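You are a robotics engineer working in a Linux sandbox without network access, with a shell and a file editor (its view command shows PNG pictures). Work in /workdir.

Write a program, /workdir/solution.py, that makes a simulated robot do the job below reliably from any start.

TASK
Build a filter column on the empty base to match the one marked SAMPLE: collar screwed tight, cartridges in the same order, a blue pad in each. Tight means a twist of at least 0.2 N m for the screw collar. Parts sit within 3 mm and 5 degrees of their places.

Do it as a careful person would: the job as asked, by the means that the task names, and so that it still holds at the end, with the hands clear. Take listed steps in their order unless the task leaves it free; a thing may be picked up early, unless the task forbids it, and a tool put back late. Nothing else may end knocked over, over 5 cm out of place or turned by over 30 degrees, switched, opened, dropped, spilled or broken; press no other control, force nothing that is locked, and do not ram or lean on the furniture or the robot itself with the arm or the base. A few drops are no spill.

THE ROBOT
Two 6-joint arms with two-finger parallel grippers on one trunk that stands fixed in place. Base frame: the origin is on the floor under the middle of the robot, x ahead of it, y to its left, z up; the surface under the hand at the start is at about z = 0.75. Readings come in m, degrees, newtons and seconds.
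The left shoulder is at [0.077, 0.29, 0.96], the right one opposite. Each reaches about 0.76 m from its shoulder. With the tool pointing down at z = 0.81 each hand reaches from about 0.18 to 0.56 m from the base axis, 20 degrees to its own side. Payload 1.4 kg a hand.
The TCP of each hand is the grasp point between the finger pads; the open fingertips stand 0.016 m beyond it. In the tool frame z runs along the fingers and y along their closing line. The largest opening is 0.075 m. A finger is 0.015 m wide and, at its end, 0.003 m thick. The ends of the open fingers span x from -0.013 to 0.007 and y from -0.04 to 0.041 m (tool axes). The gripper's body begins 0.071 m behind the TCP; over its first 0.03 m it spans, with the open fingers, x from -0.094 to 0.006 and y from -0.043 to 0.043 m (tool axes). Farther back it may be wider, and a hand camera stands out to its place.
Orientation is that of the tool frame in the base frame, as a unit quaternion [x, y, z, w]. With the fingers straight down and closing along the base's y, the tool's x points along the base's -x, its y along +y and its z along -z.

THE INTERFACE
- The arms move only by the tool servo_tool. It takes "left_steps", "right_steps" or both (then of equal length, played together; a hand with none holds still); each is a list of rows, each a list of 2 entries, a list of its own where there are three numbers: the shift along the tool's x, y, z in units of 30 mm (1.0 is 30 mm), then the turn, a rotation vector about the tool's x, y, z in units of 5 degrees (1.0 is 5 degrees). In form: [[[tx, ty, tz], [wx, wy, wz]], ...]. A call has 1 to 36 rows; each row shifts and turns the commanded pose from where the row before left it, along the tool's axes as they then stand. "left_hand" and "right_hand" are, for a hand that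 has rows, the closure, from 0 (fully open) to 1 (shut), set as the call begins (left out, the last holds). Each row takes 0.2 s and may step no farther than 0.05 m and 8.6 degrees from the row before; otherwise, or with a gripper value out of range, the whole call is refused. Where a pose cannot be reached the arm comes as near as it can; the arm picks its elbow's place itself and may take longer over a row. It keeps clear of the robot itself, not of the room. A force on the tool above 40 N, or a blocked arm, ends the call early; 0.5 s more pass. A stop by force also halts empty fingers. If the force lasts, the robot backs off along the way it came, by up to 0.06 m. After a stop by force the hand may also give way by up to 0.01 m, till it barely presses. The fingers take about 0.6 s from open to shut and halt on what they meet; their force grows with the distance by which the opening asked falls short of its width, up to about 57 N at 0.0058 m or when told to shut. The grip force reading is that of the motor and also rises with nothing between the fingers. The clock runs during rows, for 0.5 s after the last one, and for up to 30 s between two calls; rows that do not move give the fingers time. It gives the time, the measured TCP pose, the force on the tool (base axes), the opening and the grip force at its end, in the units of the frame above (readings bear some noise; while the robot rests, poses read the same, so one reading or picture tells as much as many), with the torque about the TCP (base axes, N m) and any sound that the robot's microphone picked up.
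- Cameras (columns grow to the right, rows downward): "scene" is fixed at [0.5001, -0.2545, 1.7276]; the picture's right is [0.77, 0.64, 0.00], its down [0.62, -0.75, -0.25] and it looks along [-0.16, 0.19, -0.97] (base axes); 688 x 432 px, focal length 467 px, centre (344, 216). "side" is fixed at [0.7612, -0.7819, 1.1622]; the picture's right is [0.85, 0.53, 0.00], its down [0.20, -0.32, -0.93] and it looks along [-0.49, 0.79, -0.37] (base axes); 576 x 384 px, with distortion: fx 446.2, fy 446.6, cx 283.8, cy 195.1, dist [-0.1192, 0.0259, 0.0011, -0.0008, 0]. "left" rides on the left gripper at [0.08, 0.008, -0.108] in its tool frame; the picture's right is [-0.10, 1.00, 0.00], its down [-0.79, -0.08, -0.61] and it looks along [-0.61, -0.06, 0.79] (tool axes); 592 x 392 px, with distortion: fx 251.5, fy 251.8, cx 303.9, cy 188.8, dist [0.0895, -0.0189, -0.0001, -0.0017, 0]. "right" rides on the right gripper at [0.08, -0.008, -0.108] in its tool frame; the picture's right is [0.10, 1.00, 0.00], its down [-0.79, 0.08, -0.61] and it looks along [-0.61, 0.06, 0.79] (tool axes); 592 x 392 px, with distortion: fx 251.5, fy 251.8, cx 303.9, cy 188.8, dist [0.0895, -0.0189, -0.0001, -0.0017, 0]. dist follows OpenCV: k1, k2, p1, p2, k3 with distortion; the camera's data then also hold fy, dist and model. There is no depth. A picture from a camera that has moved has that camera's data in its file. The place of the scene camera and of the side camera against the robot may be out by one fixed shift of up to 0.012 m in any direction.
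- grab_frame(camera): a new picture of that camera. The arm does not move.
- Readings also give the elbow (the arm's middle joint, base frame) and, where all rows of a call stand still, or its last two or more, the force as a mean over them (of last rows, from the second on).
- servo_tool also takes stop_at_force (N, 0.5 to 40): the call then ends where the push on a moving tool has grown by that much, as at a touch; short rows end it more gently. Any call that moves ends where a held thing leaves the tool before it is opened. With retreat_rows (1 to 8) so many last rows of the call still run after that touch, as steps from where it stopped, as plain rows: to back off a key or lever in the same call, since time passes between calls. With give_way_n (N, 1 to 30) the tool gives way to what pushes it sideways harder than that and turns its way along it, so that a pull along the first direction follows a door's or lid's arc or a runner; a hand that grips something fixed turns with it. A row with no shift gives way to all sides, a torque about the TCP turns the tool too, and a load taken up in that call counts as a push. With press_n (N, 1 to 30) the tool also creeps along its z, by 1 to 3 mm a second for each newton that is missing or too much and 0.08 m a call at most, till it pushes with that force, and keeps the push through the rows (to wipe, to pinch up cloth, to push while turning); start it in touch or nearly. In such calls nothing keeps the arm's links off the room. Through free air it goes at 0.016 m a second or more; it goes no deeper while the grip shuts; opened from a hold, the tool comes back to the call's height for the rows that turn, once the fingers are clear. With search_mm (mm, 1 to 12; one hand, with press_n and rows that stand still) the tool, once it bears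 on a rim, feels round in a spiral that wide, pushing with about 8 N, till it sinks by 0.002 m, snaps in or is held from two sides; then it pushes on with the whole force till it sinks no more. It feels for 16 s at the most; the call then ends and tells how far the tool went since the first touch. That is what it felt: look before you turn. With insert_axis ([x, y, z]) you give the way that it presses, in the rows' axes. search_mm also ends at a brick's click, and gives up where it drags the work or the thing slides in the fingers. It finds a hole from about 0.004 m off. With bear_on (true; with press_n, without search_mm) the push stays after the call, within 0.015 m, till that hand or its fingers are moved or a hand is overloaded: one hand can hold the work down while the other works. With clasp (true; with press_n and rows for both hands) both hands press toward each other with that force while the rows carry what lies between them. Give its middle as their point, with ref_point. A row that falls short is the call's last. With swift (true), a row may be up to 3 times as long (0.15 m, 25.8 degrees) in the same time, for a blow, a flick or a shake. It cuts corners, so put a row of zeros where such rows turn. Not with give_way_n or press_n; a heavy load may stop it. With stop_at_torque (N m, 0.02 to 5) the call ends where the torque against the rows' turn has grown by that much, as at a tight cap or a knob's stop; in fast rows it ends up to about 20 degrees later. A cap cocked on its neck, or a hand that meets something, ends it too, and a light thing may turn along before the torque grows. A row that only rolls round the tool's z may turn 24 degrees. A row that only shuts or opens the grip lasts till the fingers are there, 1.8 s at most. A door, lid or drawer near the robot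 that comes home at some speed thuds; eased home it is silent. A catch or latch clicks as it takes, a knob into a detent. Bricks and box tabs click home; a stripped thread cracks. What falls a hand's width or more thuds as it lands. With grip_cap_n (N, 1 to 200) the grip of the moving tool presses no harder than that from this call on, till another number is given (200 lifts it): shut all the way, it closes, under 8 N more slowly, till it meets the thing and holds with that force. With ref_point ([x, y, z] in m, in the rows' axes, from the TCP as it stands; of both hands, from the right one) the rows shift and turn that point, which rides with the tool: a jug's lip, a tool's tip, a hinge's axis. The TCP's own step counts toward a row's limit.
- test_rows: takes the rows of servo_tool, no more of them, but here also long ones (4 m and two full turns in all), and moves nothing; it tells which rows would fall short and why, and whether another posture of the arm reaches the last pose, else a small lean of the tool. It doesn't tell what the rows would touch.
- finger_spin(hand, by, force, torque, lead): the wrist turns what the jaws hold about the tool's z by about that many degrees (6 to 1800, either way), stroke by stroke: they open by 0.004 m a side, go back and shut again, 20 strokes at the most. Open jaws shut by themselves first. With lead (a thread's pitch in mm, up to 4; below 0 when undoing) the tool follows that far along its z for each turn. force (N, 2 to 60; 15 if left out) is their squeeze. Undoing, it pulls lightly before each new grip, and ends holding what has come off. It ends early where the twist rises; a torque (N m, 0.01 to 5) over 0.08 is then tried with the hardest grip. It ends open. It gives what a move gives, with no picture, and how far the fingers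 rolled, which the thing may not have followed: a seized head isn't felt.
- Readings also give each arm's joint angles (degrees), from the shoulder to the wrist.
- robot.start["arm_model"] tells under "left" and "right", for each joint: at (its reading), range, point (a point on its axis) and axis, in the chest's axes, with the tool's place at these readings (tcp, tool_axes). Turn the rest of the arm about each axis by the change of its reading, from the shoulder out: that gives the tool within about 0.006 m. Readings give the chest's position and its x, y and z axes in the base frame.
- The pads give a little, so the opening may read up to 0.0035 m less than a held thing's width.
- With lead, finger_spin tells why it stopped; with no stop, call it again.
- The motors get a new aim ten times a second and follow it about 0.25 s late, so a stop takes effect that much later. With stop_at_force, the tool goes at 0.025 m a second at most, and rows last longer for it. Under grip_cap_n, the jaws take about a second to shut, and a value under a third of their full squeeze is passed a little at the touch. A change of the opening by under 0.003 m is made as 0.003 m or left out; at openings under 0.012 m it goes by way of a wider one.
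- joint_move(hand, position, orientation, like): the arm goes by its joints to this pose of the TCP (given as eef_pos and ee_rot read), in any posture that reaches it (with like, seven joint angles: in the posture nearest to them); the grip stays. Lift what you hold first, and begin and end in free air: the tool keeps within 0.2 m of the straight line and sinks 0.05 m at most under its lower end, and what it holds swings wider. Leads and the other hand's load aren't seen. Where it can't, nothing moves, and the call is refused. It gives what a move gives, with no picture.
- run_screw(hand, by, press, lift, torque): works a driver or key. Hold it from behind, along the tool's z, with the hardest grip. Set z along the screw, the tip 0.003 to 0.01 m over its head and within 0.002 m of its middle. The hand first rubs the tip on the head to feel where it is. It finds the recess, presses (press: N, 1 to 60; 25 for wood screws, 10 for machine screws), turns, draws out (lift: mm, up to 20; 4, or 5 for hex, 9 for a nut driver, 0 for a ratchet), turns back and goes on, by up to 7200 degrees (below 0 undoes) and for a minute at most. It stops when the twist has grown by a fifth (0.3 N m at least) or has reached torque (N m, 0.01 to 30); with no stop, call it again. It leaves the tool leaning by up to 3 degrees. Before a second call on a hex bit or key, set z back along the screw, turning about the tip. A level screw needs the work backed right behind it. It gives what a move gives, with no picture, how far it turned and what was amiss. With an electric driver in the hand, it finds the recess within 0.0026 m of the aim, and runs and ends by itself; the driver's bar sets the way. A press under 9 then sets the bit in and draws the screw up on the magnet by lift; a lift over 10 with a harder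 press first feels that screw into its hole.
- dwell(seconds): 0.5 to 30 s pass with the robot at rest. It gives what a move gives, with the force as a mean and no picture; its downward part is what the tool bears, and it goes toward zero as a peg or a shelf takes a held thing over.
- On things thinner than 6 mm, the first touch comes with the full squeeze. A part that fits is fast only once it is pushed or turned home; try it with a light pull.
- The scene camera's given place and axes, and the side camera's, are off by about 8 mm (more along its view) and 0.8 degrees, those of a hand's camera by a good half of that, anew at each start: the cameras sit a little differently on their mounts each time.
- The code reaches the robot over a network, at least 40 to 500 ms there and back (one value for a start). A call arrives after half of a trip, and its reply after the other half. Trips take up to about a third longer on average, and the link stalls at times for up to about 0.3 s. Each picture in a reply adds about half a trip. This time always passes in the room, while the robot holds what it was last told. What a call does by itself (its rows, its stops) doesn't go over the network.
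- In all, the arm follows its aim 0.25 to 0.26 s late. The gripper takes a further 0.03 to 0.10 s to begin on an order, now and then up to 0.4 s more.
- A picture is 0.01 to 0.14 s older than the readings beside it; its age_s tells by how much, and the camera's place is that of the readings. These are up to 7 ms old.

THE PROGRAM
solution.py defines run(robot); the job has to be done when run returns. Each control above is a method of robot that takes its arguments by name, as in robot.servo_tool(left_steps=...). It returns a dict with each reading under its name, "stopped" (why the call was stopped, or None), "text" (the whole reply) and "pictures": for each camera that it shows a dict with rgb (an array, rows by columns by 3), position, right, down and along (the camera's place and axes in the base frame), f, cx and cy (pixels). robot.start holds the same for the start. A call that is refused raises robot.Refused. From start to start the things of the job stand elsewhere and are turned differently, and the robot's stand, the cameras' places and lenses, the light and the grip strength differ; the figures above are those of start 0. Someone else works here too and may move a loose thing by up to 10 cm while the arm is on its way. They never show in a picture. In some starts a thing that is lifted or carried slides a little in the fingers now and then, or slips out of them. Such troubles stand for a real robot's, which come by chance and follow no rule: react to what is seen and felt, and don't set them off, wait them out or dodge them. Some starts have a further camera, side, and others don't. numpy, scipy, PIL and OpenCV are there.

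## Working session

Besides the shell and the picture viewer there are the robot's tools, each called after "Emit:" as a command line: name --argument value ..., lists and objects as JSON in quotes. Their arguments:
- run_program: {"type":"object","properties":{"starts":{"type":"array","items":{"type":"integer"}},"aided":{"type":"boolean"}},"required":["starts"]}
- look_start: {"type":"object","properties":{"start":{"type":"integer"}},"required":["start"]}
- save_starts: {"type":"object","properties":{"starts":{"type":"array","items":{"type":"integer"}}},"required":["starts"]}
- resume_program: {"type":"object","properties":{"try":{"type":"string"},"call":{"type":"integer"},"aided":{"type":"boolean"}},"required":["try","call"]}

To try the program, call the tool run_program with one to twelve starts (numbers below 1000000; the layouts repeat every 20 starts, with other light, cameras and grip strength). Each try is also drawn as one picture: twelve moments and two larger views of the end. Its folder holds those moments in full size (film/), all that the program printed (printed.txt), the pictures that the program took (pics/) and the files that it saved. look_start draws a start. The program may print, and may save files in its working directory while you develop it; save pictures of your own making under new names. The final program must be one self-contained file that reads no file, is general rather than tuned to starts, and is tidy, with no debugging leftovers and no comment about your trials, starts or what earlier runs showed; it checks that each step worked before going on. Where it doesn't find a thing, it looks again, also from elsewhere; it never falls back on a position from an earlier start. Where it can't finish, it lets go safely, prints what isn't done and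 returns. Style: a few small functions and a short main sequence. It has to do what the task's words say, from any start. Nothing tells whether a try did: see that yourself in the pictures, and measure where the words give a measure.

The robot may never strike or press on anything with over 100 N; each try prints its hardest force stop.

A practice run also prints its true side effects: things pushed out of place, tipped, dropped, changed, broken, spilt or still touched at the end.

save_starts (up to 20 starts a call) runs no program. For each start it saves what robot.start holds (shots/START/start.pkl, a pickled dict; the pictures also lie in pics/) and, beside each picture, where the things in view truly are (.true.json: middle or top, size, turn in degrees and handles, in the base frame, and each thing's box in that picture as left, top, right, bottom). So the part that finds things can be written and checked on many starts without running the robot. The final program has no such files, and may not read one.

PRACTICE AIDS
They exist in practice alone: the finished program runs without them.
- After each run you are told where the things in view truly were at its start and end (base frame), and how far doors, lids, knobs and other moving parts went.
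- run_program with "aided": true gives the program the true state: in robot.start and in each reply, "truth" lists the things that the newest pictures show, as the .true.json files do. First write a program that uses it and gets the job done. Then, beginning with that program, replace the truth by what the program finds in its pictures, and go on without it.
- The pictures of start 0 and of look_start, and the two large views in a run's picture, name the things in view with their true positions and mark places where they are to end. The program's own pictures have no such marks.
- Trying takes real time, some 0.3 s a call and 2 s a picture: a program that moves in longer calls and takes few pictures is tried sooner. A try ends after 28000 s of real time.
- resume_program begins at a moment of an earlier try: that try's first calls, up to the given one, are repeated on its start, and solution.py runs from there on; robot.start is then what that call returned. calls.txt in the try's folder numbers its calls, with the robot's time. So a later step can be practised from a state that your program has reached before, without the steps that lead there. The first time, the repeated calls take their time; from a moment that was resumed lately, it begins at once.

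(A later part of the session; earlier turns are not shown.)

```bash
cd /workdir/dev; cat core.py | sed -n 1,420p
```

```text
from contextlib import suppress
from copy import copy
from itertools import islice

import cv2
import numpy as np
from scipy.spatial import cKDTree
from scipy.spatial.transform import Rotation

TABLE = 0.75
HANDS = ("right", "left")
UP = np.array([0.0, 0.0, 1.0])


class Trouble(Exception):
    """A step that went wrong and may be tried again."""


class Failure(Exception):
    """A step that cannot be done."""


# ---------------------------------------------------------------- geometry

def turn(vector):
    return Rotation.from_rotvec(vector).as_matrix()


def turn_of(matrix):
    return Rotation.from_matrix(matrix.reshape(-1, 3, 3)).as_rotvec().reshape(matrix.shape[:-1])


def pose(rotation=np.eye(3), position=(0, 0, 0)):
    T = np.eye(4)
    T[:3, :3], T[:3, 3] = rotation, position
    return T


def apply(T, points):
    return points @ np.swapaxes(T[..., :3, :3], -1, -2) + (T[:3, 3] if T.ndim == 2 else T[..., None, :3, 3])


def nudged(T, change):
    """T shifted by change[:3] and turned about its own origin by change[3:], in base axes."""
    return pose(turn(change[3:]) @ T[:3, :3], T[:3, 3] + change[:3])


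def raised(T, height):
    return pose(T[:3, :3], T[:3, 3] + height * UP)


def offset(T, start):
    """The change that takes start to T."""
    relative = T[..., :3, :3] @ np.swapaxes(start[..., :3, :3], -1, -2)
    return np.concatenate([T[..., :3, 3] - start[..., :3, 3], turn_of(relative)], -1)


def cross_matrix(v):
    return np.cross(np.eye(3), v[..., None, :])


def tool_axes(yaw, pitch):
    """Fingers down, leaning by pitch toward the heading yaw (degrees); they close level."""
    return turn(np.radians([0, 0, yaw])) @ turn(np.radians([0, -pitch, 0])) @ np.diag([-1.0, 1.0, -1.0])


def eased(count):
    """Shares of a way, in count steps that begin and end gently."""
    share = np.arange(1, count + 1) / count
    return share ** 2 * (3 - 2 * share)


def peak_shift(before, at, after):
    return 0.5 * (after - before) / np.maximum(2 * at - after - before, 1e-9)


# ---------------------------------------------------------------- pictures

class View:
    """A picture and the pose of its camera (x right, y down, z along)."""

    def __init__(self, picture):
        self.rgb = np.ascontiguousarray(picture["rgb"])
        axes = np.array([picture["right"], picture["down"], picture["along"]]).T
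        self.given = self.T = pose(Rotation.from_matrix(axes).as_matrix(), picture["position"])
        self.f = np.array([picture["f"], picture.get("fy", picture["f"])], float)
        self.centre = np.array([picture["cx"], picture["cy"]], float)
        self.dist = np.array(picture.get("dist", np.zeros(5)), float)
        self.edges, self.shown, self.corners = {}, np.ones(self.rgb.shape[:2], np.float32), None

    def hide(self, points):
        """Leaves out the part of the picture that the hull of these points covers."""
        cv2.fillConvexPoly(self.shown, cv2.convexHull(self.project(points).round().astype(np.int32)), 0)

    def project(self, points):
        """Pixels of points; those behind or far beside the camera land outside the picture."""
        local = (points - self.T[:3, 3]) @ self.T[:3, :3]
        x, y = (np.clip(local[..., i] / np.maximum(local[..., 2], 1e-4), -1.4, 1.4) for i in (0, 1))
        k1, k2, p1, p2, k3 = self.dist
        r2 = x * x + y * y
        gain = 1 + r2 * (k1 + r2 * (k2 + r2 * k3))
        bent = [x * gain + 2 * p1 * x * y + p2 * (r2 + 2 * x * x), y * gain + p1 * (r2 + 2 * y * y) + 2 * p2 * x * y]
        return np.stack(bent, -1) * self.f + self.centre

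    def rays(self, pixels):
        normal = ((pixels - self.centre) / self.f).reshape(-1, 1, 2)
        straight = cv2.undistortPointsIter(normal, np.eye(3), self.dist, None, None, (3, 20, 1e-7))[:, 0]
        return np.c_[straight, np.ones(len(straight))]

    def inside(self, pixels, margin=1):
        return ((pixels > margin) & (pixels < np.array(self.rgb.shape[1::-1]) - 1 - margin)).all(-1)


def sample(image, pixels):
    flat = pixels.reshape(-1, pixels.shape[-2], 2).astype(np.float32)
    parts = [cv2.remap(image, flat[i:i + 30000], None, cv2.INTER_LINEAR) for i in range(0, len(flat), 30000)]
    return np.concatenate(parts).reshape(pixels.shape[:-1] + image.shape[2:])


def on_table(T, rays, height=TABLE):
    way = rays @ T[:3, :3].T
    return T[:3, 3] + way * ((height - T[2, 3]) / np.minimum(way[:, 2:], -1e-3))


def from_above(view, reach, step):
    """A grid of points on the table around the camera, their colours in the view, and which of them it shows."""
    low = np.maximum(view.T[:2, 3] - reach, [0.2, -0.9])
    high = np.maximum(np.minimum(view.T[:2, 3] + reach, [1.1, 0.6]), low + 0.05)
    x, y = np.meshgrid(np.arange(low[0], high[0], step), np.arange(low[1], high[1], step), indexing="ij")
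    points = np.stack([x, y, np.full_like(x, TABLE)], -1)
    pixels = view.project(points)
    return points, sample(view.rgb.astype(np.float32), pixels), view.inside(pixels)


def cloth_corners(view, reach):
    """Rays to the points where the triangles of the table cloth meet."""
    step = 0.0012
    points, colours, seen = from_above(view, reach, step)
    x, y, grey = points[..., 0], points[..., 1], cv2.cvtColor(colours, cv2.COLOR_RGB2GRAY)
    seen = cv2.erode(seen.astype(np.uint8), np.ones((15, 15)), borderValue=0) > 0
    u, v = np.mgrid[-11:12, -11:12]
    ring = (u * u + v * v) * np.exp(-(u * u + v * v) / 28.0)
    ring, angle = ring / ring.sum(), 3 * np.arctan2(u, v)
    mean, square, cos, sin = (cv2.filter2D(image, -1, kernel) for image, kernel in (
        (grey, ring), (grey * grey, ring), (grey, ring * np.cos(angle)), (grey, ring * np.sin(angle))))
    score = 2 * (cos ** 2 + sin ** 2) / (np.maximum(square - mean ** 2, 0) + 25)
    i, j = np.nonzero(seen & (score > 0.6) & (score == cv2.dilate(score, np.ones((9, 9)))))
    if not len(i):
        return np.zeros((0, 3))
    points = np.c_[x[i, j] + step * peak_shift(score[i - 1, j], score[i, j], score[i + 1, j]),
                   y[i, j] + step * peak_shift(score[i, j - 1], score[i, j], score[i, j + 1]), np.full(len(i), TABLE)]
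    local = apply(np.linalg.inv(view.T), points)
    return local / local[:, 2:]


def corner_errors(T, rays, points):
    """Misfit of rays and table points in units of its noise, and its derivatives by the camera's pose."""
    way = points - T[:3, 3]
    local = way @ T[:3, :3]
    normal = local[:, :2] / local[:, 2:]
    slope = np.concatenate([np.tile(np.eye(2), (len(way), 1, 1)), -normal[..., None]], 2) / local[:, 2, None, None]
    slope = slope @ T[:3, :3].T
    noise = 0.0003 ** 2 * slope[..., :2] @ np.swapaxes(slope[..., :2], 1, 2) + 0.0006 ** 2 * np.eye(2)
    whiten = np.linalg.inv(np.linalg.cholesky(noise))
    error = (whiten @ (normal - rays[:, :2])[..., None])[..., 0]
    return error, whiten @ np.concatenate([-slope, slope @ cross_matrix(way)], 2)


def softened(error, slope):
    """Errors and derivatives as flat least squares terms, with little weight on outliers."""
    weight = 1 / np.sqrt(1 + (error ** 2).sum(1) / 4)
    return (error * weight[:, None]).ravel(), (slope * weight[:, None, None]).reshape(-1, slope.shape[-1])


def match_corners(guess, spread, rays, corners):
    """Pairs rays with the map's corners. The cloth repeats, but its waviness tells the repeats apart."""
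    tree, prior, hits = cKDTree(corners), np.linalg.inv(spread), on_table(guess, rays)
    company = (np.minimum(cKDTree(hits).query_ball_point(hits, 0.045, return_length=True), 7)
               + 0.6 * np.minimum(tree.query_ball_point(hits, 0.06, return_length=True), 14))
    seed = np.argmin(np.linalg.norm(hits - guess[:3, 3], axis=1) - 0.03 * company)
    order = np.argsort(np.linalg.norm(hits - hits[seed], axis=1))
    vague = np.sqrt(np.diag(spread)[:3].max()) > 0.004 or np.sqrt(np.diag(spread)[3:].max()) > 0.015

    def improved(T, i, j, soft=True):
        for _ in range(2):
            error, slope = corner_errors(T, rays[i], corners[j])
            error, slope = softened(error, slope) if soft else (error.ravel(), slope.reshape(-1, 6))
            T = nudged(T, -np.linalg.solve(slope.T @ slope + prior, slope.T @ error + prior @ offset(T, guess)))
        return T

    found = []
    for start in tree.query_ball_point(hits[seed], 0.07) if vague else [None]:
        T = guess if start is None else improved(guess, [seed], [start], soft=False)
        for count in (5, 9, 16, 30, 60, 120, 999, 999):
            distance, j = tree.query(on_table(T, rays[order[:count]]))
            i, j = order[:count][distance < 0.008], j[distance < 0.008]
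            T = improved(T, i, j) if len(i) > 1 else T
        if len(i) >= 10:
            found.append((np.exp(-(corner_errors(T, rays[i], corners[j])[0] ** 2).sum(1) / 4).sum(), T, i, j))
    if not found:
        return None
    score, T, i, j = max(found, key=lambda entry: entry[0])
    rivals = [other[0] for other in found if np.linalg.norm(other[1][:3, 3] - T[:3, 3]) > 0.01]
    rival = max(rivals, default=np.inf if not vague else 0)
    sure = score > 0.55 * len(i) and (not rivals or score > 1.35 * rival) or score > max(0.3 * len(i), 1.6 * rival, 20)
    return (T, i, j) if sure else None


class Calibration:
    """A Kalman filter over the errors of the scene camera and of both arms, fed by sights of the cloth."""

    SLACK = np.array([0.0005] * 3 + [0.0015] * 3)
    DOUBT = np.diag([0.01] * 3 + [0.04] * 3) ** 2

    def __init__(self):
        arm = np.r_[np.radians([0.6, 0.8, 0.8, 2.5, 2.5, 2.5]),            # joint zeros
                    [0.002] * 3, np.radians([1.0, 1.0, 0.3]),               # the arm's foot
                    np.radians([0.0, 0.1, 0.1, 0.5, 0.5, 0.5]) + 1e-6,      # sag for each N m
                    np.radians([0.15] * 6),                                 # play
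                    [0.004] * 3, np.radians([0.5] * 3)]                     # camera mount
        self.x = np.zeros(66)
        self.spread = np.diag(np.r_[[0.012] * 3, np.radians([1.0] * 3), arm, arm] ** 2)
        self.slot = {"right": slice(6, 36), "left": slice(36, 66)}
        self.scene = self.rays = None
        self.surprise = 0  # dbg

    def map_from(self, scene):
        self.scene, self.rays = scene, scene.corners

    def scene_pose(self, change=0):
        return nudged(self.scene.given, self.x[:6] + change)

    def absorb(self, design, error, gate=np.inf):
        """The update for whitened errors that change with x by design, unless they are beyond belief."""
        weight = np.linalg.inv(design @ self.spread @ design.T + np.eye(len(error)))
        self.surprise = error @ weight @ error  # dbg
        if error @ weight @ error > gate:
            return False
        gain = self.spread @ design.T @ weight
        self.x -= gain @ error
        self.spread = self.spread - gain @ design @ self.spread
        self.spread = (self.spread + self.spread.T) / 2
        return True

    def fix_map(self):
        self.absorb(np.eye(6, 66) * 1e5, np.zeros(6))

    def refit(self, view):
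        """Sets an earlier view right on the map as it is now."""
        match = match_corners(view.T, self.DOUBT, view.corners, on_table(self.scene_pose(), self.rays))
        view.T = match[0] if match else view.T

    def locate(self, arm, view):
        """Sets the true pose of a hand camera's view and learns from it. False if the cloth did not tell."""
        view.T, by_arm = arm.camera_pose(view)
        design = np.zeros((12, 66))
        design[:6, self.slot[arm.name]], design[6:, :6] = by_arm, np.eye(6)
        slack = np.diag(self.SLACK ** 2)
        rays = view.corners = cloth_corners(view, min(0.7, 4 * (view.T[2, 3] - TABLE)))
        corners = on_table(self.scene_pose(), self.rays)
        spread = design[:6] @ self.spread @ design[:6].T + 4 * slack + self.spread[:6, :6]
        if len(rays) < 10:
            return False
        match = match_corners(view.T, spread, rays, corners) or match_corners(view.T, spread + self.DOUBT, rays, corners)
        if match is None:
            return False
        T, i, j = match
        error, slope = corner_errors(T, rays[i], corners[j])
        moves = np.stack([on_table(self.scene_pose(1e-4 * e), self.rays[j]) - corners[j] for e in np.eye(6)], -1) / 1e-4
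        error, slope = softened(error, np.concatenate([slope, -slope[..., :3] @ moves], 2))
        basis, slope = np.linalg.qr(slope)
        error = basis.T @ error - slope[:, :6] @ offset(T, view.T)
        whiten = np.linalg.inv(np.linalg.cholesky(np.eye(12) + slope[:, :6] @ slack @ slope[:, :6].T))
        before = self.x.copy()
        if not self.absorb(whiten @ slope @ design, whiten @ error, gate=60):
            view.T = T
            return True
        change = design @ (self.x - before)
        rest = -slack @ slope[:, :6].T @ whiten.T @ whiten @ (error + slope @ change)
        view.T = nudged(view.T, change[:6] + rest)
        return True


# ---------------------------------------------------------------- arms

class Arm:
    """One arm. Joint vectors q are true angles; `aim` and `reading` are angles as the motors count them."""

    JOINTS = [0, 1, 3, 4, 5, 6]
    STIFFNESS = np.array([80, 80, 80, 10, 10, 10])
    DEAD = np.radians([1.1, 0.8, 0.75])

    def __init__(self, robot, name, calibration):
        self.robot, self.name, self.calibration = robot, name, calibration
        start, model = robot.start, robot.start["arm_model"][name]
        chest = pose(Rotation.from_matrix(np.array(start["chest axes"]).T).as_matrix(), start["chest position"])
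        self.axes = np.array(model["axis"])[self.JOINTS] @ chest[:3, :3].T
        self.axes /= np.linalg.norm(self.axes, axis=1, keepdims=True)
        self.points = apply(chest, np.array(model["point"])[self.JOINTS])
        self.home = np.radians(model["at"])[self.JOINTS]
        self.limits = np.radians(model["range"])[self.JOINTS].T
        self.tool = chest @ pose(Rotation.from_matrix(np.array(model["tool_axes"]).T).as_matrix(), model["tcp"])
        self.reading = self.aim = self.home
        self.strain, self.rest = np.zeros(6), np.eye(4)
        self.held = self.hold = None
        self.middles = []
        self.take(start)
        self.mount = np.linalg.inv(self.tool) @ View(start["pictures"][name]).given
        self.mounts = [self.mount]

    # kinematics

    def forward(self, q):
        """The tool's pose, its Jacobian and a point on each joint's axis."""
        T, axes, points = np.broadcast_to(np.eye(4), q.shape[:-1] + (4, 4)), [], []
        for i, (axis, point) in enumerate(zip(self.axes, self.points)):
            axes.append(T[..., :3, :3] @ axis)
            points.append(T[..., :3, :3] @ point + T[..., :3, 3])
            twist, angle = np.zeros((4, 4)), (q[..., i] - self.home[i])[..., None, None]
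            twist[:3, :3], twist[:3, 3] = cross_matrix(axis), np.cross(point, axis)
            T = T @ (np.eye(4) + np.sin(angle) * twist + (1 - np.cos(angle)) * twist @ twist)
        T, axes, points = T @ self.tool, np.stack(axes, -2), np.stack(points, -2)
        jacobian = np.concatenate([np.cross(axes, T[..., None, :3, 3] - points), axes], -1)
        return T, np.swapaxes(jacobian, -1, -2), points

    def inverse(self, T, q):
        """Joint angles for the poses T, and whether they reach them."""
        q, weight = np.broadcast_to(q, T.shape[:-2] + (6,)), np.array([1, 1, 1, 0.2, 0.2, 0.2])
        for _ in range(20):
            reached, jacobian, _ = self.forward(q)
            error, jacobian = offset(T, reached) * weight, jacobian * weight[:, None]
            if np.abs(error).max() < 1e-6:
                break
            across = np.swapaxes(jacobian, -1, -2)
            step = np.linalg.solve(across @ jacobian + 1e-5 * np.eye(6), across @ error[..., None])[..., 0]
            q = np.clip(q + step / np.maximum(1, np.abs(step).max(-1, keepdims=True) / 0.4), *self.limits)
        return q, np.abs(error).max(-1) < 2e-4

    # the calibrated model

    @property
    def errors(self):
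        return self.calibration.x[self.calibration.slot[self.name]].reshape(5, 6)

    def foot(self):
        return self.rest @ nudged(pose(position=self.points[0]), self.errors[1]) @ pose(position=-self.points[0])

    def weight_torque(self, q):
        T, jacobian, p = self.forward(q)
        masses = ((1.4, (p[..., 1, :] + p[..., 2, :]) / 2, 2), (1.0, (p[..., 2, :] + p[..., 3, :]) / 2, 3),
                  (0.7, p[..., 4, :], 4), (0.9, (T @ [-0.044, 0, -0.11, 1])[..., :3], 6))
        axes = np.swapaxes(jacobian[..., 3:, :], -1, -2)
        return sum((np.cross(at[..., None, :] - p, -9.81 * kg * UP) * axes).sum(-1) * (np.arange(6) < carriers)
                   for kg, at, carriers in masses)

    def friction(self, q):
        """How far each joint's aim has to lead it before it moves."""
        return np.radians([0.35, 0.55, 1.25, 1.05, 0.72, 0.72] + np.abs(self.weight_torque(q)) * [0, 0.095, 0, 0, 0, 0])

    def bend(self, q, drive):
        """True angles less read ones; drive is the way each joint was last pushed."""
        return self.errors[0] + self.errors[2] * self.weight_torque(q) + self.errors[3] * drive

    @property
    def drive(self):
        return np.tanh(2 * (self.aim - self.reading) / self.friction(self.reading))

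    @property
    def q(self):
        return self.reading + self.bend(self.reading, self.drive)

    def pose_at(self, q):
        return self.foot() @ self.forward(q)[0]

    def joints_for(self, T, q=None):
        if q is None:
            wrist = (T @ [-0.044, 0, -0.22, 1])[..., :3] - self.points[0]
            q = np.zeros(T.shape[:-2] + (6,)) + np.radians([0, -10, 80, 50, 90, 0])
            q[..., 0] = np.arctan2(wrist[..., 1], wrist[..., 0]) * np.sign(self.axes[0, 2])
        return self.inverse(np.linalg.inv(self.foot()) @ T, q)

    @property
    def T(self):
        return self.pose_at(self.q)

    @property
    def middle(self):
        """Where along the closing line the camera sees the things that the fingers have centred."""
        return np.median(self.middles) if self.middles else 0.0

    @property
    def lens(self):
        """The camera's true pose in the tool frame."""
        return nudged(self.mount, self.errors[4])

    def camera_pose(self, view):
        """The expected pose of the camera that took the view, and its derivatives by this arm's errors."""
        reading = self.inverse(view.given @ np.linalg.inv(self.mount), self.reading)[0]
        tool, jacobian, _ = self.forward(reading + self.bend(reading, self.drive))
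        T = self.foot() @ tool @ self.lens

        def lever(origin):
            return np.block([[np.eye(3), cross_matrix(origin - T[:3, 3])], [np.zeros((3, 3)), np.eye(3)]])

        joints = lever((self.foot() @ tool)[:3, 3]) @ np.kron(np.eye(2), self.foot()[:3, :3]) @ jacobian
        return T, np.hstack([joints, lever(self.points[0]), joints * self.weight_torque(reading), joints * self.drive,
                             np.kron(np.eye(2), (self.foot() @ tool)[:3, :3])])

    # the controls

    def take(self, reply):
        self.reply = reply
        T = pose(Rotation.from_quat(reply[self.name + "_ee_rot"]).as_matrix(), reply[self.name + "_eef_pos"])
        angles = np.radians(reply[self.name + "_joint angles"])[self.JOINTS]
        reached, slope, _ = self.forward(angles)
        weight = np.array([20, 20, 20, 1, 1, 1])
        self.reading = angles + np.linalg.solve(slope.T * weight @ slope + np.eye(6), slope.T * weight @ offset(T, reached))
        self.gap = reply[self.name + "_finger_gap"]

    def rows(self, aims):
```

```bash
cd /workdir; grep -vE '   d |band|refind' runs/035_start213/notes.txt | cut -c1-150 | head -42; grep -E 'fetch' runs/035_start213/notes.txt; echo; grep -vE '   d |band|refind' runs/035_start215/notes.txt | cut -c1-150 | head -90
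```

```text
[5]  track True [inf inf inf] [0.51 0.09 0.75] 0 1.4435026614595794
[5]  track False [inf inf inf] [ 0.54 -0.17  0.75] 0 1.256372402148714
[17]  track True [inf inf inf] [0.51 0.09 0.75] 0 1.3730120207391503
[17]  track False [inf inf inf] [ 0.54 -0.17  0.75] 0 1.1589509842398045
[26]  track True [inf inf inf] [0.51 0.1  0.75] 0 1.4249948513941615
[26]  track False [inf inf inf] [ 0.54 -0.16  0.75] 0 1.2201432823019491
[26] things colu  0.506,0.096 s0.0 dinf; colu  0.538,-0.163 s0.0 dinf; pad  0.380,-0.106 s2.7 d0.28; pad  0.635,-0.134 s2.7 d0.34; hopp  0.535,-0.291 
[29] sample [array([0.57, 0.13, 0.38], dtype=float32), array([0.35, 0.02, 0.01], dtype=float32), array([ 0.47, -0.31,  0.18], dtype=float32), array([ 
[29] fetch collar None [ 0.47 -0.04  0.75] right cost 0.2 yaw 50 pitch 15.0 False 90.8
[32]  confirm collar None True [2.31, 1.25] [0.43 0.51 0.  ]
[34]  over 2.03 [-0.18 -1.08  0.  ] [-1.04 -0.89 -4.6 ]
[42]  at [-0.65 -0.33 -2.68] [-0.19 -0.06 -0.06]
[45]   hold collar 56.4 [ 3.61  0.   17.17] 1.61 1.69 [-0.07  0.95 -0.31] 1.0 [0.95]
[47]   hold collar 56.4 [ 3.76  0.95 17.45] 1.74 1.74 [-0.    0.   -0.06] -0.0 
[47]   top column 1.36 [ 0.4  -0.37  0.  ]
[48]   line [-1.59 -0.79 -2.65]
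[49]   hold collar 56.4 [ 3.77  0.95 17.5 ] 1.83 1.83 [-0.    0.    0.22] 0.0 
[49]   top column 1.35 [0.11 0.12 0.  ]
[62]  insert (0, 0) [-0.54 -1.43 -4.82] depth 5.5 [0.88 0.21] [-10.6, -2.1, 2.9]
[67]  sits collar 2.30 0.33 True False [-0.22 -0.15  1.  ] [-0.84 -0.2 ]
[67] tighten right [ 70  60  50  40  30  20  10   0 -10 -20 -30] 15.0 141.6
[70]   stroke 2.16 [-0.26 -1.82 51.97]
[79]    turn 60 0.12 0.00 [-0.27 -0.61 52.24] [8.6, 2.0, 3.5]
[80]    turn 50 0.17 0.05 [-0.65 -0.01 52.36] [3.3, 0.4, 1.1]
[81]    turn 40 0.15 0.03 [-0.86  0.41 52.33] [10.9, 2.5, 4.3]
[82]    turn 30 0.10 -0.02 [-1.03  0.68 52.  ] [9.5, 2.8, 3.2]
[83]    turn 20 0.14 0.02 [-1.27  0.87 52.09] [10.2, 4.1, 4.8]
[84]    turn 10 0.12 0.00 [-0.96  1.34 51.66] [-8.6, -0.8, 4.2]
[85]    turn 0 0.13 0.01 [-1.09  1.7  51.32] [-8.6, -0.7, 5.4]
[86]    turn -10 0.13 0.01 [-1.    1.95 51.24] [-11.1, -1.8, 4.0]
[87]    turn -20 0.13 0.01 [-0.67  2.32 51.15] [-12.1, -1.4, 3.9]
[88]    turn -30 0.12 0.00 [ 0.04  2.52 51.  ] [-11.2, -2.0, 4.8]
[93]   stroke 1.96 [ 0.8   0.39 50.42]
[102]    turn 60 0.09 -0.03 [-0.96  0.93 49.21] [10.1, 1.7, 4.1]
[103]    turn 50 0.12 0.00 [-0.62  0.4  49.44] [10.3, 2.8, 4.2]
[104]    turn 40 0.14 0.02 [-0.52  0.34 49.26] [12.2, 2.8, 3.9]
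[105]    turn 30 0.15 0.03 [-0.4   0.62 49.28] [10.2, 2.9, 3.9]
[106]    turn 20 0.12 0.00 [-0.46  0.92 49.25] [11.0, 2.6, 4.7]
[107]    turn 10 0.13 0.01 [-1.06  1.29 48.19] [-12.4, -4.1, 4.0]
[108]    turn 0 0.17 0.05 [-0.78  1.28 48.1 ] [-10.5, -1.8, 4.2]
[109]    turn -10 0.15 0.03 [-0.67  1.65 48.18] [-11.6, -2.4, 4.2]
[110]    turn -20 0.14 0.02 [-0.39  2.08 47.99] [-12.1, -2.9, 3.3]
[29] fetch collar None [ 0.47 -0.04  0.75] right cost 0.2 yaw 50 pitch 15.0 False 90.8
[206] fetch cartridge green [ 0.55 -0.37  0.75] right cost 0.5 yaw -40 pitch 20.0 False 321.4
[247] fetch pad None [ 0.64 -0.13  0.75] right cost 3.2 yaw -10 pitch 35.0 False 378.5
[250] fetch pad None [ 0.38 -0.11  0.75] right cost 0.3 yaw 30 pitch 20.0 False 385.9
[283] fetch cartridge black [ 0.42 -0.38  0.75] right cost 0.4 yaw 0 pitch 20.0 False 437.2
[318] fetch pad None [0.39 0.14 0.75] right cost 0.5 yaw 50 pitch 25.0 False 484.8
[357] fetch cartridge yellow [ 0.43 -0.29  0.75] right cost 0.5 yaw 0 pitch 25.0 False 542.0
[394] fetch pad None [0.45 0.22 0.75] right cost 2.3 yaw 40 pitch 45.0 False 594.4
[430] fetch cartridge white [ 0.51 -0.45  0.75] right cost 0.7 yaw -20 pitch 30.0 False 650.4
[472] fetch pad None [ 0.64 -0.13  0.75] right cost inf yaw -170 pitch 15.0 True 708.9
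[495] fetch pad None [ 0.64 -0.13  0.75] right cost inf yaw -170 pitch 15.0 True 755.4
[518] fetch pad None [ 0.64 -0.13  0.75] right cost inf yaw -170 pitch 15.0 True 819.1

[5]  track True [inf inf inf] [0.5  0.1  0.75] 0 1.2570233525818
[5]  track False [inf inf inf] [ 0.63 -0.17  0.75] 0 1.1907490369574858
[17]  track True [inf inf inf] [0.51 0.1  0.75] 0 1.2322625263256366
[17]  track False [inf inf inf] [ 0.64 -0.17  0.75] 0 1.1637886229744505
[17]  track True [0.51 0.1  0.75] [0.51 0.1  0.75] 0.760024143399686 1.140778841815062
[17]  track True [0.51 0.1  0.75] [0.51 0.1  0.75] 0.7807321563866134 1.151107734787732
[17]  track False [ 0.64 -0.17  0.75] [ 0.64 -0.17  0.75] 0.7320445075777668 1.0728696773962652
[26]  track True [inf inf inf] [0.52 0.09 0.75] 0 1.2518364791942824
[26]  track False [inf inf inf] [ 0.64 -0.17  0.75] 0 1.1539629727114942
[26] things colu  0.515,0.093 s0.0 dinf; colu  0.638,-0.170 s0.0 dinf; pad  0.402,0.074 s2.7 d0.30; pad  0.444,0.197 s2.7 d0.29; pad  0.589,-0.036 s2.
[29] sample [array([0.5 , 0.14, 0.38], dtype=float32), array([0.35, 0.01, 0.01], dtype=float32), array([ 0.46, -0.3 ,  0.18], dtype=float32), array([ 
[29] fetch collar None [ 0.44 -0.04  0.75] right cost 1.0 yaw 30 pitch 35.0 False 90.1
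[32]  confirm collar None True [2.16, 0.9] [-0.05  0.81  0.  ]
[34]  over 1.64 [0.75 0.08 0.  ] [-3.52 -1.51 -2.93]
[43]  at [-0.77  0.01 -0.74] [0.05 0.06 0.06]
[46]   hold collar 56.6 [ 7.18  0.   18.53] 1.28 1.32 [0.23 0.19 0.62] 0.3 [0.19]
[48]   hold collar 56.6 [ 6.63  0.19 18.16] 1.47 1.47 [-0.   0.  -0.1] 0.0 
[48]   top column 0.95 [-0.81  0.09  0.  ]
[49]   line [-1.83 -1.25 -4.22]
[50]   hold collar 56.6 [ 6.69  0.19 18.24] 1.39 1.39 [-0.   -0.   -0.21] -0.0 
[50]   top column 1.03 [-0.09 -0.01  0.  ]
[61]  insert (0, 0) [-0.37  0.02 -5.3 ] depth 5.5 [ 0.85 -0.01] [-4.6, -1.0, 3.9]
[66]  sits collar 2.01 0.32 True False [0.75 0.02 0.23] [-0.9   0.27]
[66] tighten right [ 60  50  40  30  20  10   0 -10 -20 -30] 40.0 147.3
[68]   sync [ 0.05 -0.07  0.33 -0.36 -0.15 -0.19] None
[69]   stroke 1.43 [ 0.13 -0.24 50.42]
[79]    turn 50 0.13 0.01 [-1.01 -0.57 49.15] [11.1, -0.4, 3.7]
[80]    turn 40 0.10 -0.02 [-0.92 -0.09 49.23] [9.6, 0.1, 2.5]
[81]    turn 30 0.12 0.00 [-1.   -0.17 48.9 ] [10.9, 1.0, 3.4]
[82]    turn 20 0.16 0.04 [-0.96  0.03 49.17] [6.5, 1.1, 2.7]
[83]    turn 10 0.14 0.02 [-1.25 -0.09 49.09] [2.0, 0.9, -0.7]
[84]    turn 0 0.16 0.04 [-1.35  0.18 47.58] [-12.5, -4.1, 5.2]
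[85]    turn -10 0.15 0.03 [-1.27  0.18 47.45] [-10.9, -3.8, 5.8]
[86]    turn -20 0.14 0.02 [-1.26  0.18 47.31] [-12.5, -4.3, 4.6]
[87]    turn -30 0.14 0.02 [-1.17  0.5  47.22] [-12.3, -5.2, 4.5]
[91]   sync [ 0.1   0.12 -0.48  0.6  -0.11 -0.31] None
[92]   stroke 1.34 [ 0.33  0.45 49.24]
[105]    turn 50 0.12 0.00 [-0.38 -0.88 48.31] [10.4, -0.2, 3.4]
[106]    turn 40 0.08 -0.04 [-0.37 -0.74 48.36] [10.0, -0.1, 4.0]
[107]    turn 30 0.11 -0.01 [-0.28 -0.8  48.58] [10.4, 0.4, 1.8]
[108]    turn 20 0.15 0.03 [-0.12 -0.65 48.28] [10.6, 0.3, 2.7]
[109]    turn 10 0.11 -0.01 [-0.48 -0.66 48.21] [0.6, -1.0, -0.5]
[110]    turn 0 0.11 -0.01 [-0.69 -0.7  46.99] [-11.7, -3.9, 5.4]
[111]    turn -10 0.12 0.00 [-0.8  -0.69 46.57] [-10.0, -4.1, 4.5]
[112]    turn -20 0.11 -0.01 [-0.49 -0.75 46.62] [-11.3, -4.9, 4.9]
[113]    turn -30 0.11 -0.01 [-0.46 -0.75 46.64] [-12.2, -5.2, 5.4]
[117]   sync [ 0.08  0.13 -0.65  0.52 -0.1  -0.32] None
[118]   stroke 1.28 [ 0.26  0.01 48.4 ]
[127]    turn 50 0.15 0.03 [-3.49 -2.01 43.14] [2.6, -0.4, 15.4]
[128]    turn 40 0.14 0.02 [-3.98 -1.66 43.07] [3.6, -0.9, 15.1]
[129]    turn 30 0.12 0.00 [-4.24 -1.54 42.78] [4.2, 0.0, 15.1]
[130] TROUBLE the right arm was stopped: stopped in row 3 (right hand): the arm was blocked; the commanded pose is now the measured one
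[151]  track False [ 0.64 -0.17  0.75] [ 0.64 -0.17  0.75] 1.044356065821704 1.3552032527604225
[151]  track False [ 0.64 -0.17  0.75] [ 0.64 -0.17  0.75] 0.7292222487906709 1.5299496713739882
[160]  track False [ 0.64 -0.17  0.75] [ 0.64 -0.18  0.75] 0.8710508361962096 1.2713656939040372
[160] tighten right [ 50  40  30  20  10   0 -10 -20 -30] 40.0 292.0
[164]   stroke 1.45 [-4.65  4.92 48.66]
[179]    turn 40 0.15 0.03 [-3.47 -1.64 43.19] [5.9, -1.5, 13.8]
[180]    turn 30 0.12 0.00 [-3.72 -1.26 42.96] [4.6, -1.4, 14.9]
[181] TROUBLE the right arm was stopped: stopped in row 3 (right hand): the arm was blocked; the commanded pose is now the measured one
[211] tighten right [ 60  50  40  30  20  10   0 -10 -20 -30] 40.0 403.1
[215]   stroke 1.37 [ 0.25 -0.01 48.39]
[225]    turn 50 0.15 0.03 [-3.55 -2.19 42.97] [4.2, -0.8, 15.7]
[226]    turn 40 0.15 0.03 [-3.83 -1.95 42.74] [3.4, -0.3, 15.9]
[227]    turn 30 0.16 0.04 [-4.29 -1.6  42.45] [3.8, -0.2, 15.3]
[228] TROUBLE the right arm was stopped: stopped in row 3 (right hand): the arm was blocked; the commanded pose is now the measured one
[258] tighten right [ 60  50  40  30  20  10   0 -10 -20 -30] 40.0 510.3
[262]   stroke 1.49 [-0.07 -0.35 48.32]
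[271]    turn 50 0.13 0.01 [-4.33 -2.49 38.45] [4.8, -1.3, 14.6]
[272]    turn 40 0.20 0.08 [-4.56 -1.9  38.33] [4.1, -1.5, 15.6]
[273]    turn 30 0.11 -0.01 [-5.06 -1.75 37.88] [2.9, -1.2, 14.3]
[274]    turn 20 0.14 0.02 [-5.23 -1.03 37.76] [3.2, -0.8, 14.1]
[275] TROUBLE the right arm was stopped: stopped in row 3 (right hand): the arm was blocked; the commanded pose is now the measured one
[305] tighten right [ 60  50  40  30  20  10   0 -10 -20 -30] 40.0 618.0
[309]   stroke 1.51 [ 0.1  -0.19 48.07]
[318]    turn 50 0.15 0.03 [-3.99 -1.79 38.57] [4.5, -1.8, 14.3]
[319]    turn 40 0.18 0.06 [-4.37 -1.58 38.21] [4.6, -0.4, 15.3]
[320]    turn 30 0.12 0.00 [-4.63 -1.38 38.24] [4.8, -0.8, 15.5]
[321] TROUBLE the right arm was stopped: stopped in row 3 (right hand): the arm was blocked; the commanded pose is now the measured one
[351] tighten right [ 60  50  40  30  20  10   0 -10 -20 -30] 40.0 724.1
[355]   stroke 1.53 [-0.11 -0.15 47.9 ]
[366]    turn 50 0.18 0.06 [-3.57 -2.05 41.73] [4.3, -0.1, 15.7]
[367]    turn 40 0.13 0.01 [-4.42 -1.59 41.13] [3.9, -0.8, 15.8]
[368]    turn 30 0.12 0.00 [-4.66 -1.4  41.  ] [3.9, -0.1, 14.0]
[369] TROUBLE the right arm was stopped: stopped in row 3 (right hand): the arm was blocked; the commanded pose is now the measured one
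[369] FAILURE there were too many mishaps
[377] done 792.7
[377] cpu 52
```

```bash
cd /workdir/dev; sed -n 420,600p core.py; cat harness.py; cat t_plan.py t_plan2.py
```

```text
    def rows(self, aims):
        T = self.forward(np.vstack([self.aim, aims]))[0]
        steps = np.linalg.inv(T[:-1]) @ T[1:]
        return np.stack([steps[:, :3, 3] / 0.03, np.degrees(turn_of(steps[:, :3, :3])) / 5], 1).tolist()

    def strides(self, path):
        """The steps of a path in units of a brisk row."""
        T = self.forward(path)[0]
        steps = offset(T[1:], T[:-1])
        return np.max([np.linalg.norm(steps[:, :3], axis=1) / 0.035, np.linalg.norm(steps[:, 3:], axis=1) / 0.1,
                       np.abs(np.diff(path, axis=0)).max(1) / 0.1], 0)

    def send(self, aims, opening=None, **options):
        """Plays motor aims as rows; returns why it stopped early, if it did."""
        if opening is not None:
            options[self.name + "_hand"] = float(np.clip(1 - opening / 0.075, 0, 1))
        ends = np.vstack([self.aim, aims])
        counts = np.ceil(self.strides(ends) / 1.25 + 1e-9).astype(int)
        aims = np.vstack([np.linspace(a, b, count + 1)[1:] for a, b, count in zip(ends, ends[1:], counts)])
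        for first in range(0, len(aims), 36):
            part = aims[first:first + 36]
            try:
                self.take(self.robot.servo_tool(**{self.name + "_steps": self.rows(part)}, **options))
            except self.robot.Refused as refusal:
                return str(refusal)
            self.aim = part[-1]
            if self.reply["stopped"]:
                self.aim, self.strain = self.reading, np.zeros(6)
                return self.reply["stopped"]
        return None

    def insist(self, aims, opening=None, **options):
        stopped = self.send(aims, opening, **options)
        if stopped:
            raise Trouble(f"the {self.name} arm was stopped: {stopped}")

    def sync(self):
        """Sets the robot's aim to where the arm is. Rows alone let it drift from the aim that is kept here."""
        T, like = self.forward(self.reading)[0], np.insert(np.degrees(self.reading), 2, 0)
        aim, turned = self.reading, Rotation.from_matrix(T[:3, :3]).as_quat()
        try:
            self.take(self.robot.joint_move(hand=self.name, position=T[:3, 3].tolist(), orientation=turned.tolist(), like=like.tolist()))
        except self.robot.Refused:
            note('  sync refused')  # dbg
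            return
        note('  sync', np.degrees(self.reading - aim), self.reply['stopped']) if np.abs(self.reading - aim).max() > 0.005 else 0  # dbg
        self.aim, self.strain = aim, np.zeros(6)

    def aims_for(self, path, share=0.9):
        """Motor aims for a path of true angles: each joint is led by as much as its friction holds it back."""
        path, anchor, leads = np.asarray(path), self.q, []
        friction = self.friction(path)
        lead = np.clip(self.aim - self.strain - self.reading, -0.7 * friction[0], 0.7 * friction[0])
        for q, band in zip(path, friction):
            moved = np.abs(q - anchor) > np.radians(0.04)
            lead, anchor = np.where(moved, np.sign(q - anchor) * share * band, lead), np.where(moved, q, anchor)
            leads.append(lead)
        return path - self.bend(path, np.tanh(2 * np.array(leads) / friction)) + leads

    def paced(self, curve):
        """Rows along a finely sampled curve of joint vectors."""
        gone = np.r_[0, np.cumsum(self.strides(curve))]
        return np.stack([np.interp(gone[-1] * eased(int(1.5 * gone[-1]) + 3), gone, joint) for joint in curve.T], 1)

    def sweep(self, goal):
        """A path that is straight in joint space."""
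        return self.paced(np.linspace(self.q, goal, 20))

    def through(self, poses):
        """The path that takes the tool through these poses."""
        path, reached = self.joints_for(np.array(poses), self.q)
        if not reached.all():
            raise Trouble(f"the {self.name} arm cannot reach there")
        return path

    def line(self, T, step=0.006):
        """A path that takes the tool straight to T."""
        here = self.T
        change = offset(T, here)
        count = int(max(np.linalg.norm(change[:3]) / step, np.linalg.norm(change[3:]) / (4 * step))) + 3
        return self.through([nudged(here, change * share) for share in eased(count)])

    def follow(self, path, opening=None):
        self.insist(self.aims_for(path), opening)

    def jacobian_at(self, point, q):
        """How a point of the tool and the tool's turn follow the joints."""
        T, jacobian, _ = self.forward(q)
        lever = cross_matrix(T[..., :3, :3] @ point)
        return np.concatenate([jacobian[..., :3, :] - lever @ jacobian[..., 3:, :], jacobian[..., 3:, :]], -2)

    def wrist_step(self, T, point):
        """The wrist's share of the way that takes a point of the tool to where it is at T; the shoulder does the rest."""
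        error = np.r_[apply(T, point) - apply(self.T, point), offset(T, self.T)[3:]]
        slope = self.jacobian_at(point, self.q)[:, [1, 3, 4, 5]]
        weight, cost = 1 / np.array([0.0002] * 3 + [0.03] * 3), 1 / np.radians([90, 3, 2, 1])
        step = np.linalg.solve(slope.T * weight ** 2 @ slope + np.diag(cost ** 2), slope.T * weight ** 2 @ error)
        return step[1:], np.linalg.norm(error[:2] - slope[:2, 0] * error[2] / slope[2, 0])

    def kick(self, step, boost):
        """Turns the wrist joints by a small step. A brief overshoot of the aim does that without their sticking and jumping."""
        size = np.abs(step)
        kick = np.sign(step) * np.minimum(self.DEAD + boost + np.minimum(2 * size, size + 0.02), 0.07) * (size > 0.001)
        rest, band = self.reading.copy(), 0.7 * self.friction(self.reading)[1]
        rest[1] += np.clip(self.aim[1] - rest[1], -band, band)
        self.insist([rest + np.r_[0, 0, 0, kick], rest + np.r_[0, 0, 0, step]])

    def lift(self, height, point):
        """Raises or lowers the shoulder's aim by that much at the point, and lets the other joints rest."""
        step = height / self.jacobian_at(point, self.q)[2, 1]
        way, aim = np.sign(step), self.reading.copy()
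        aim[1] += step + way * max(way * (self.aim[1] - aim[1]), 0.75 * self.friction(aim)[1])
        self.insist(np.linspace(self.aim, aim, 3 + int(abs(height) / 0.004))[1:])

    def descend(self, T, point, depth=0.0, slack=0.0005, touch=0.002):
        """Takes a point of the tool down to where it is at T, and on by depth, or till it bears on something.

        Above the height touch the wrist keeps it within slack of its way. Returns how high over its place it ends.
        """
        def height(q=None):
            return (apply(self.pose_at(self.q if q is None else q), point) - apply(T, point))[2]

        if height() < 0.005 and self.wrist_step(T, point)[1] > 2 * slack:
            self.lift(0.008 - height(), point)
        kicks, boost, free, gliding, heights = 0, np.zeros(3), self.q, self.friction(self.reading)[1], []
        for _ in range(60):
            before, (step, miss) = self.q, self.wrist_step(T, point)
            if height() > touch and miss > slack * (1 + kicks / 10):
                self.kick(step, boost)
                boost = np.where((np.abs(step) > 0.002) & ((self.q - before)[3:] * step < 0.3 * step ** 2), boost + 0.004, 0.5 * boost)
                kicks, free = kicks + 1, self.q
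                continue
            given_way = height() - height(np.r_[free[0], before[1], free[2:]])
            straining = self.aim[1] - self.reading[1] - gliding
            note('   d', round(height() * 1000, 1), round(miss * 1000, 1), round(given_way * 1000, 1), np.degrees(self.aim - self.reading)[1].round(2), kicks)  # dbg
            bearing = max(given_way / 0.002, straining / np.radians(1.1))
            heights.append(height())
            stalled = len(heights) > 6 and heights[-7] - heights[-1] < 0.001
            if height() < 0.0007 - depth or bearing > (1 if height() < 0.003 else 1.8) or stalled:
                break
            self.lift(-np.clip(0.6 * (height() + depth), 0.0015, 0.0025 if height() < 0.008 else 0.004), point)
            if self.q[1] - before[1] > 0.003:
                gliding = self.aim[1] - self.reading[1]
            free = self.q if height() > 0.003 else free
        return height()

    def press(self, path, point, force, share=0.8):
        """Follows a path while a point of the tool comes to bear down with force, or as much of it as the wrist stands."""
        aims = self.aims_for(path, share)
        give = -self.jacobian_at(point, np.asarray(path))[:, 2] / self.STIFFNESS
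        strain = give * min(force, np.radians(11) / np.abs(give).max())
        ramp = np.minimum(np.arange(1, len(aims) + 1) / 4, 1)[:, None]
        strain = ramp * strain + (1 - ramp) * self.strain
        self.strain = strain[-1]
        self.insist(aims + strain)

    def relax(self):
        self.strain = np.zeros(6)
        self.insist(np.linspace(self.aim, self.reading, 3 + int(np.abs(self.aim - self.reading).max() / 0.04))[1:])

    def grip(self, opening, squeeze=60):
        self.send([self.aim] * (6 if squeeze < 8 else 3), opening, grip_cap_n=squeeze)

    def look(self):
        view = View(self.robot.grab_frame(camera=self.name)["pictures"][self.name])
        self.mounts.append(np.linalg.inv(self.forward(self.reading)[0]) @ view.given)
        self.mount = nudged(self.mount, np.median(offset(np.array(self.mounts), self.mount), 0))
        self.rest = np.eye(4)
        view.located = self.calibration.locate(self, view)
        self.rest = view.T @ np.linalg.inv(self.camera_pose(view)[0])
        view.tool = view.T @ np.linalg.inv(self.lens)
        return view

import pickle, os, time, sys
np.set_printoptions(precision=2, suppress=True, linewidth=200)
RESUME=None; CAP=2100
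class Rec:
    def __init__(s, robot):
        s.robot=robot; s.Refused=robot.Refused; s.out=open('notes.txt','w'); s.old=[]
        if RESUME: s.old=pickle.load(open(f'/workdir/runs/{RESUME[0]}/log.pkl','rb'))[:RESUME[1]+1]
        s.start=s.old[0][2] if s.old else robot.start; s.log=[('start',{},s.start)]
    def __getattr__(s,name):
        def call(**kw):
            if len(s.log)<len(s.old):
                n,k,r=s.old[len(s.log)]
                if name=='joint_move' and n!=name: raise s.Refused('replay')
                assert n==name and all(np.shape(k[x])==np.shape(kw[x]) and np.allclose(k[x],kw[x],atol=2e-3) for x in k if 'steps' in x),('replay differs',len(s.log))
            else: r=getattr(s.robot,name)(**kw)
            s.log.append((name,kw,r))
            if (r.get('t') or 0)>CAP: raise RuntimeError('time cap')
            return r
        return call
    def note(s,*a):
        print(f'[{len(s.log)-1}]',*a,file=s.out,flush=True)
    def save(s): pickle.dump(s.log,open('log.pkl','wb'))
KEEP=[]
def keep(bench,arm,view):
    if arm and (not view.located or bench.calibration.surprise>35): note('  look',view.located,round(bench.calibration.surprise),arm.rest[:3,3]*1000)
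    KEEP.append(dict(call=len(bench.robot.log)-1,hand=arm and arm.name,view={**view.__dict__,'edges':{},'shown':view.shown.astype(np.uint8)},level=bench.level,column=bench.column.position.copy(),
        gap=arm and arm.gap,held=arm and arm.held and arm.held.kind.name,hold=arm.hold.copy() if arm and arm.held else None))
def note_things(b):
    note('things','; '.join(f"{t.kind.name[:4]} {t.colour or ''} {t.position[0]:.3f},{t.position[1]:.3f} s{t.score:.1f} d{t.seen_from:.2f}" for t in b.things))
def run(robot):
    global note
    rec=Rec(robot); note=rec.note
    try: experiment(rec)
    except Exception:
        import traceback; rec.note(traceback.format_exc()[-900:]); print('FAILED',repr(sys.exc_info()[1])[:150])
    finally: rec.save(); pickle.dump(KEEP,open('keep.pkl','wb')); note('cpu',round(time.process_time()))
from plan import *
import pickle,sys,os,time
os.chdir('/workdir'); sys.path.append('/workdir'); from truth import truth
K={k.name:k for k in (COLLAR,CARTRIDGE,PAD,HOPPER,COVER)}
def world(s):
    class R: start=pickle.load(open(f'/workdir/shots/{s}/start.pkl','rb'))
    cal=Calibration(); arms=[Arm(R,h,cal) for h in HANDS]; things=[]
    for t in truth(s%20):
        n=t['name']; k=n.split()[-1]
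        kind=SAMPLE if 'sample' in n else column_of(0) if k=='base' else K.get(k)
        if kind: things.append(Thing(kind,[*t['centre'][:2],TABLE])); things[-1].colour=n.split()[0]
    return arms,things
if __name__=='__main__':
  for s in range(20):
    arms,things=world(s); col=[t for t in things if t.colour=='column'][0]; out=''; t0=time.time()
    steps=[('screw',50,1)]+sum([[(c,60+36*i,2+i),('strainer',102+36*i,2+i)] for i,c in enumerate(('quartz','carbon','porcelain','granite'))],[])+[('filling',204,6),('dust',236,7)]
    for name,z,n in steps:
        c=[(best_carry(arms,t.kind,t.position,col.position+z/1000*UP,things),t) for t in things if t.colour==name]
        (cost,a,h,y),t=min(c,key=lambda e:e[0][0]); things.remove(t); col.kind=column_of(n)
        out+=f' {name[:2]}:{a.name[0]}{np.degrees(np.arctan2(-h[0,2],-h[2,2])):.0f}/{cost:.0f}'
    print(s,out,flush=True)
from t_plan import *
import job
from job import *
class B: pass
for s in map(int,sys.argv[1:]):
    arms,things=world(s); col=[t for t in things if t.colour=='column'][0]; out=''; b=B(); b.arms=arms; b.things=things; b.column=col
    things.remove([t for t in things if t.kind is COLLAR][0])
    for i,c in enumerate(('quartz','carbon','porcelain','granite')):
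        things.remove([t for t in things if t.colour==c][0]); col.kind=column_of(2+i)
        t=choose(b,[t for t in things if t.kind is PAD]); cost,a,h,y=best_carry(arms,PAD,t.position,mouth(b),things)
        out+=f' ({t.position[0]:.2f},{t.position[1]:.2f}) {a.name[0]}{pitch_of(h):.0f}/{cost:.0f}/{effort(b,t,col):.0f}'; things.remove(t)
    print(s,out,flush=True)
```

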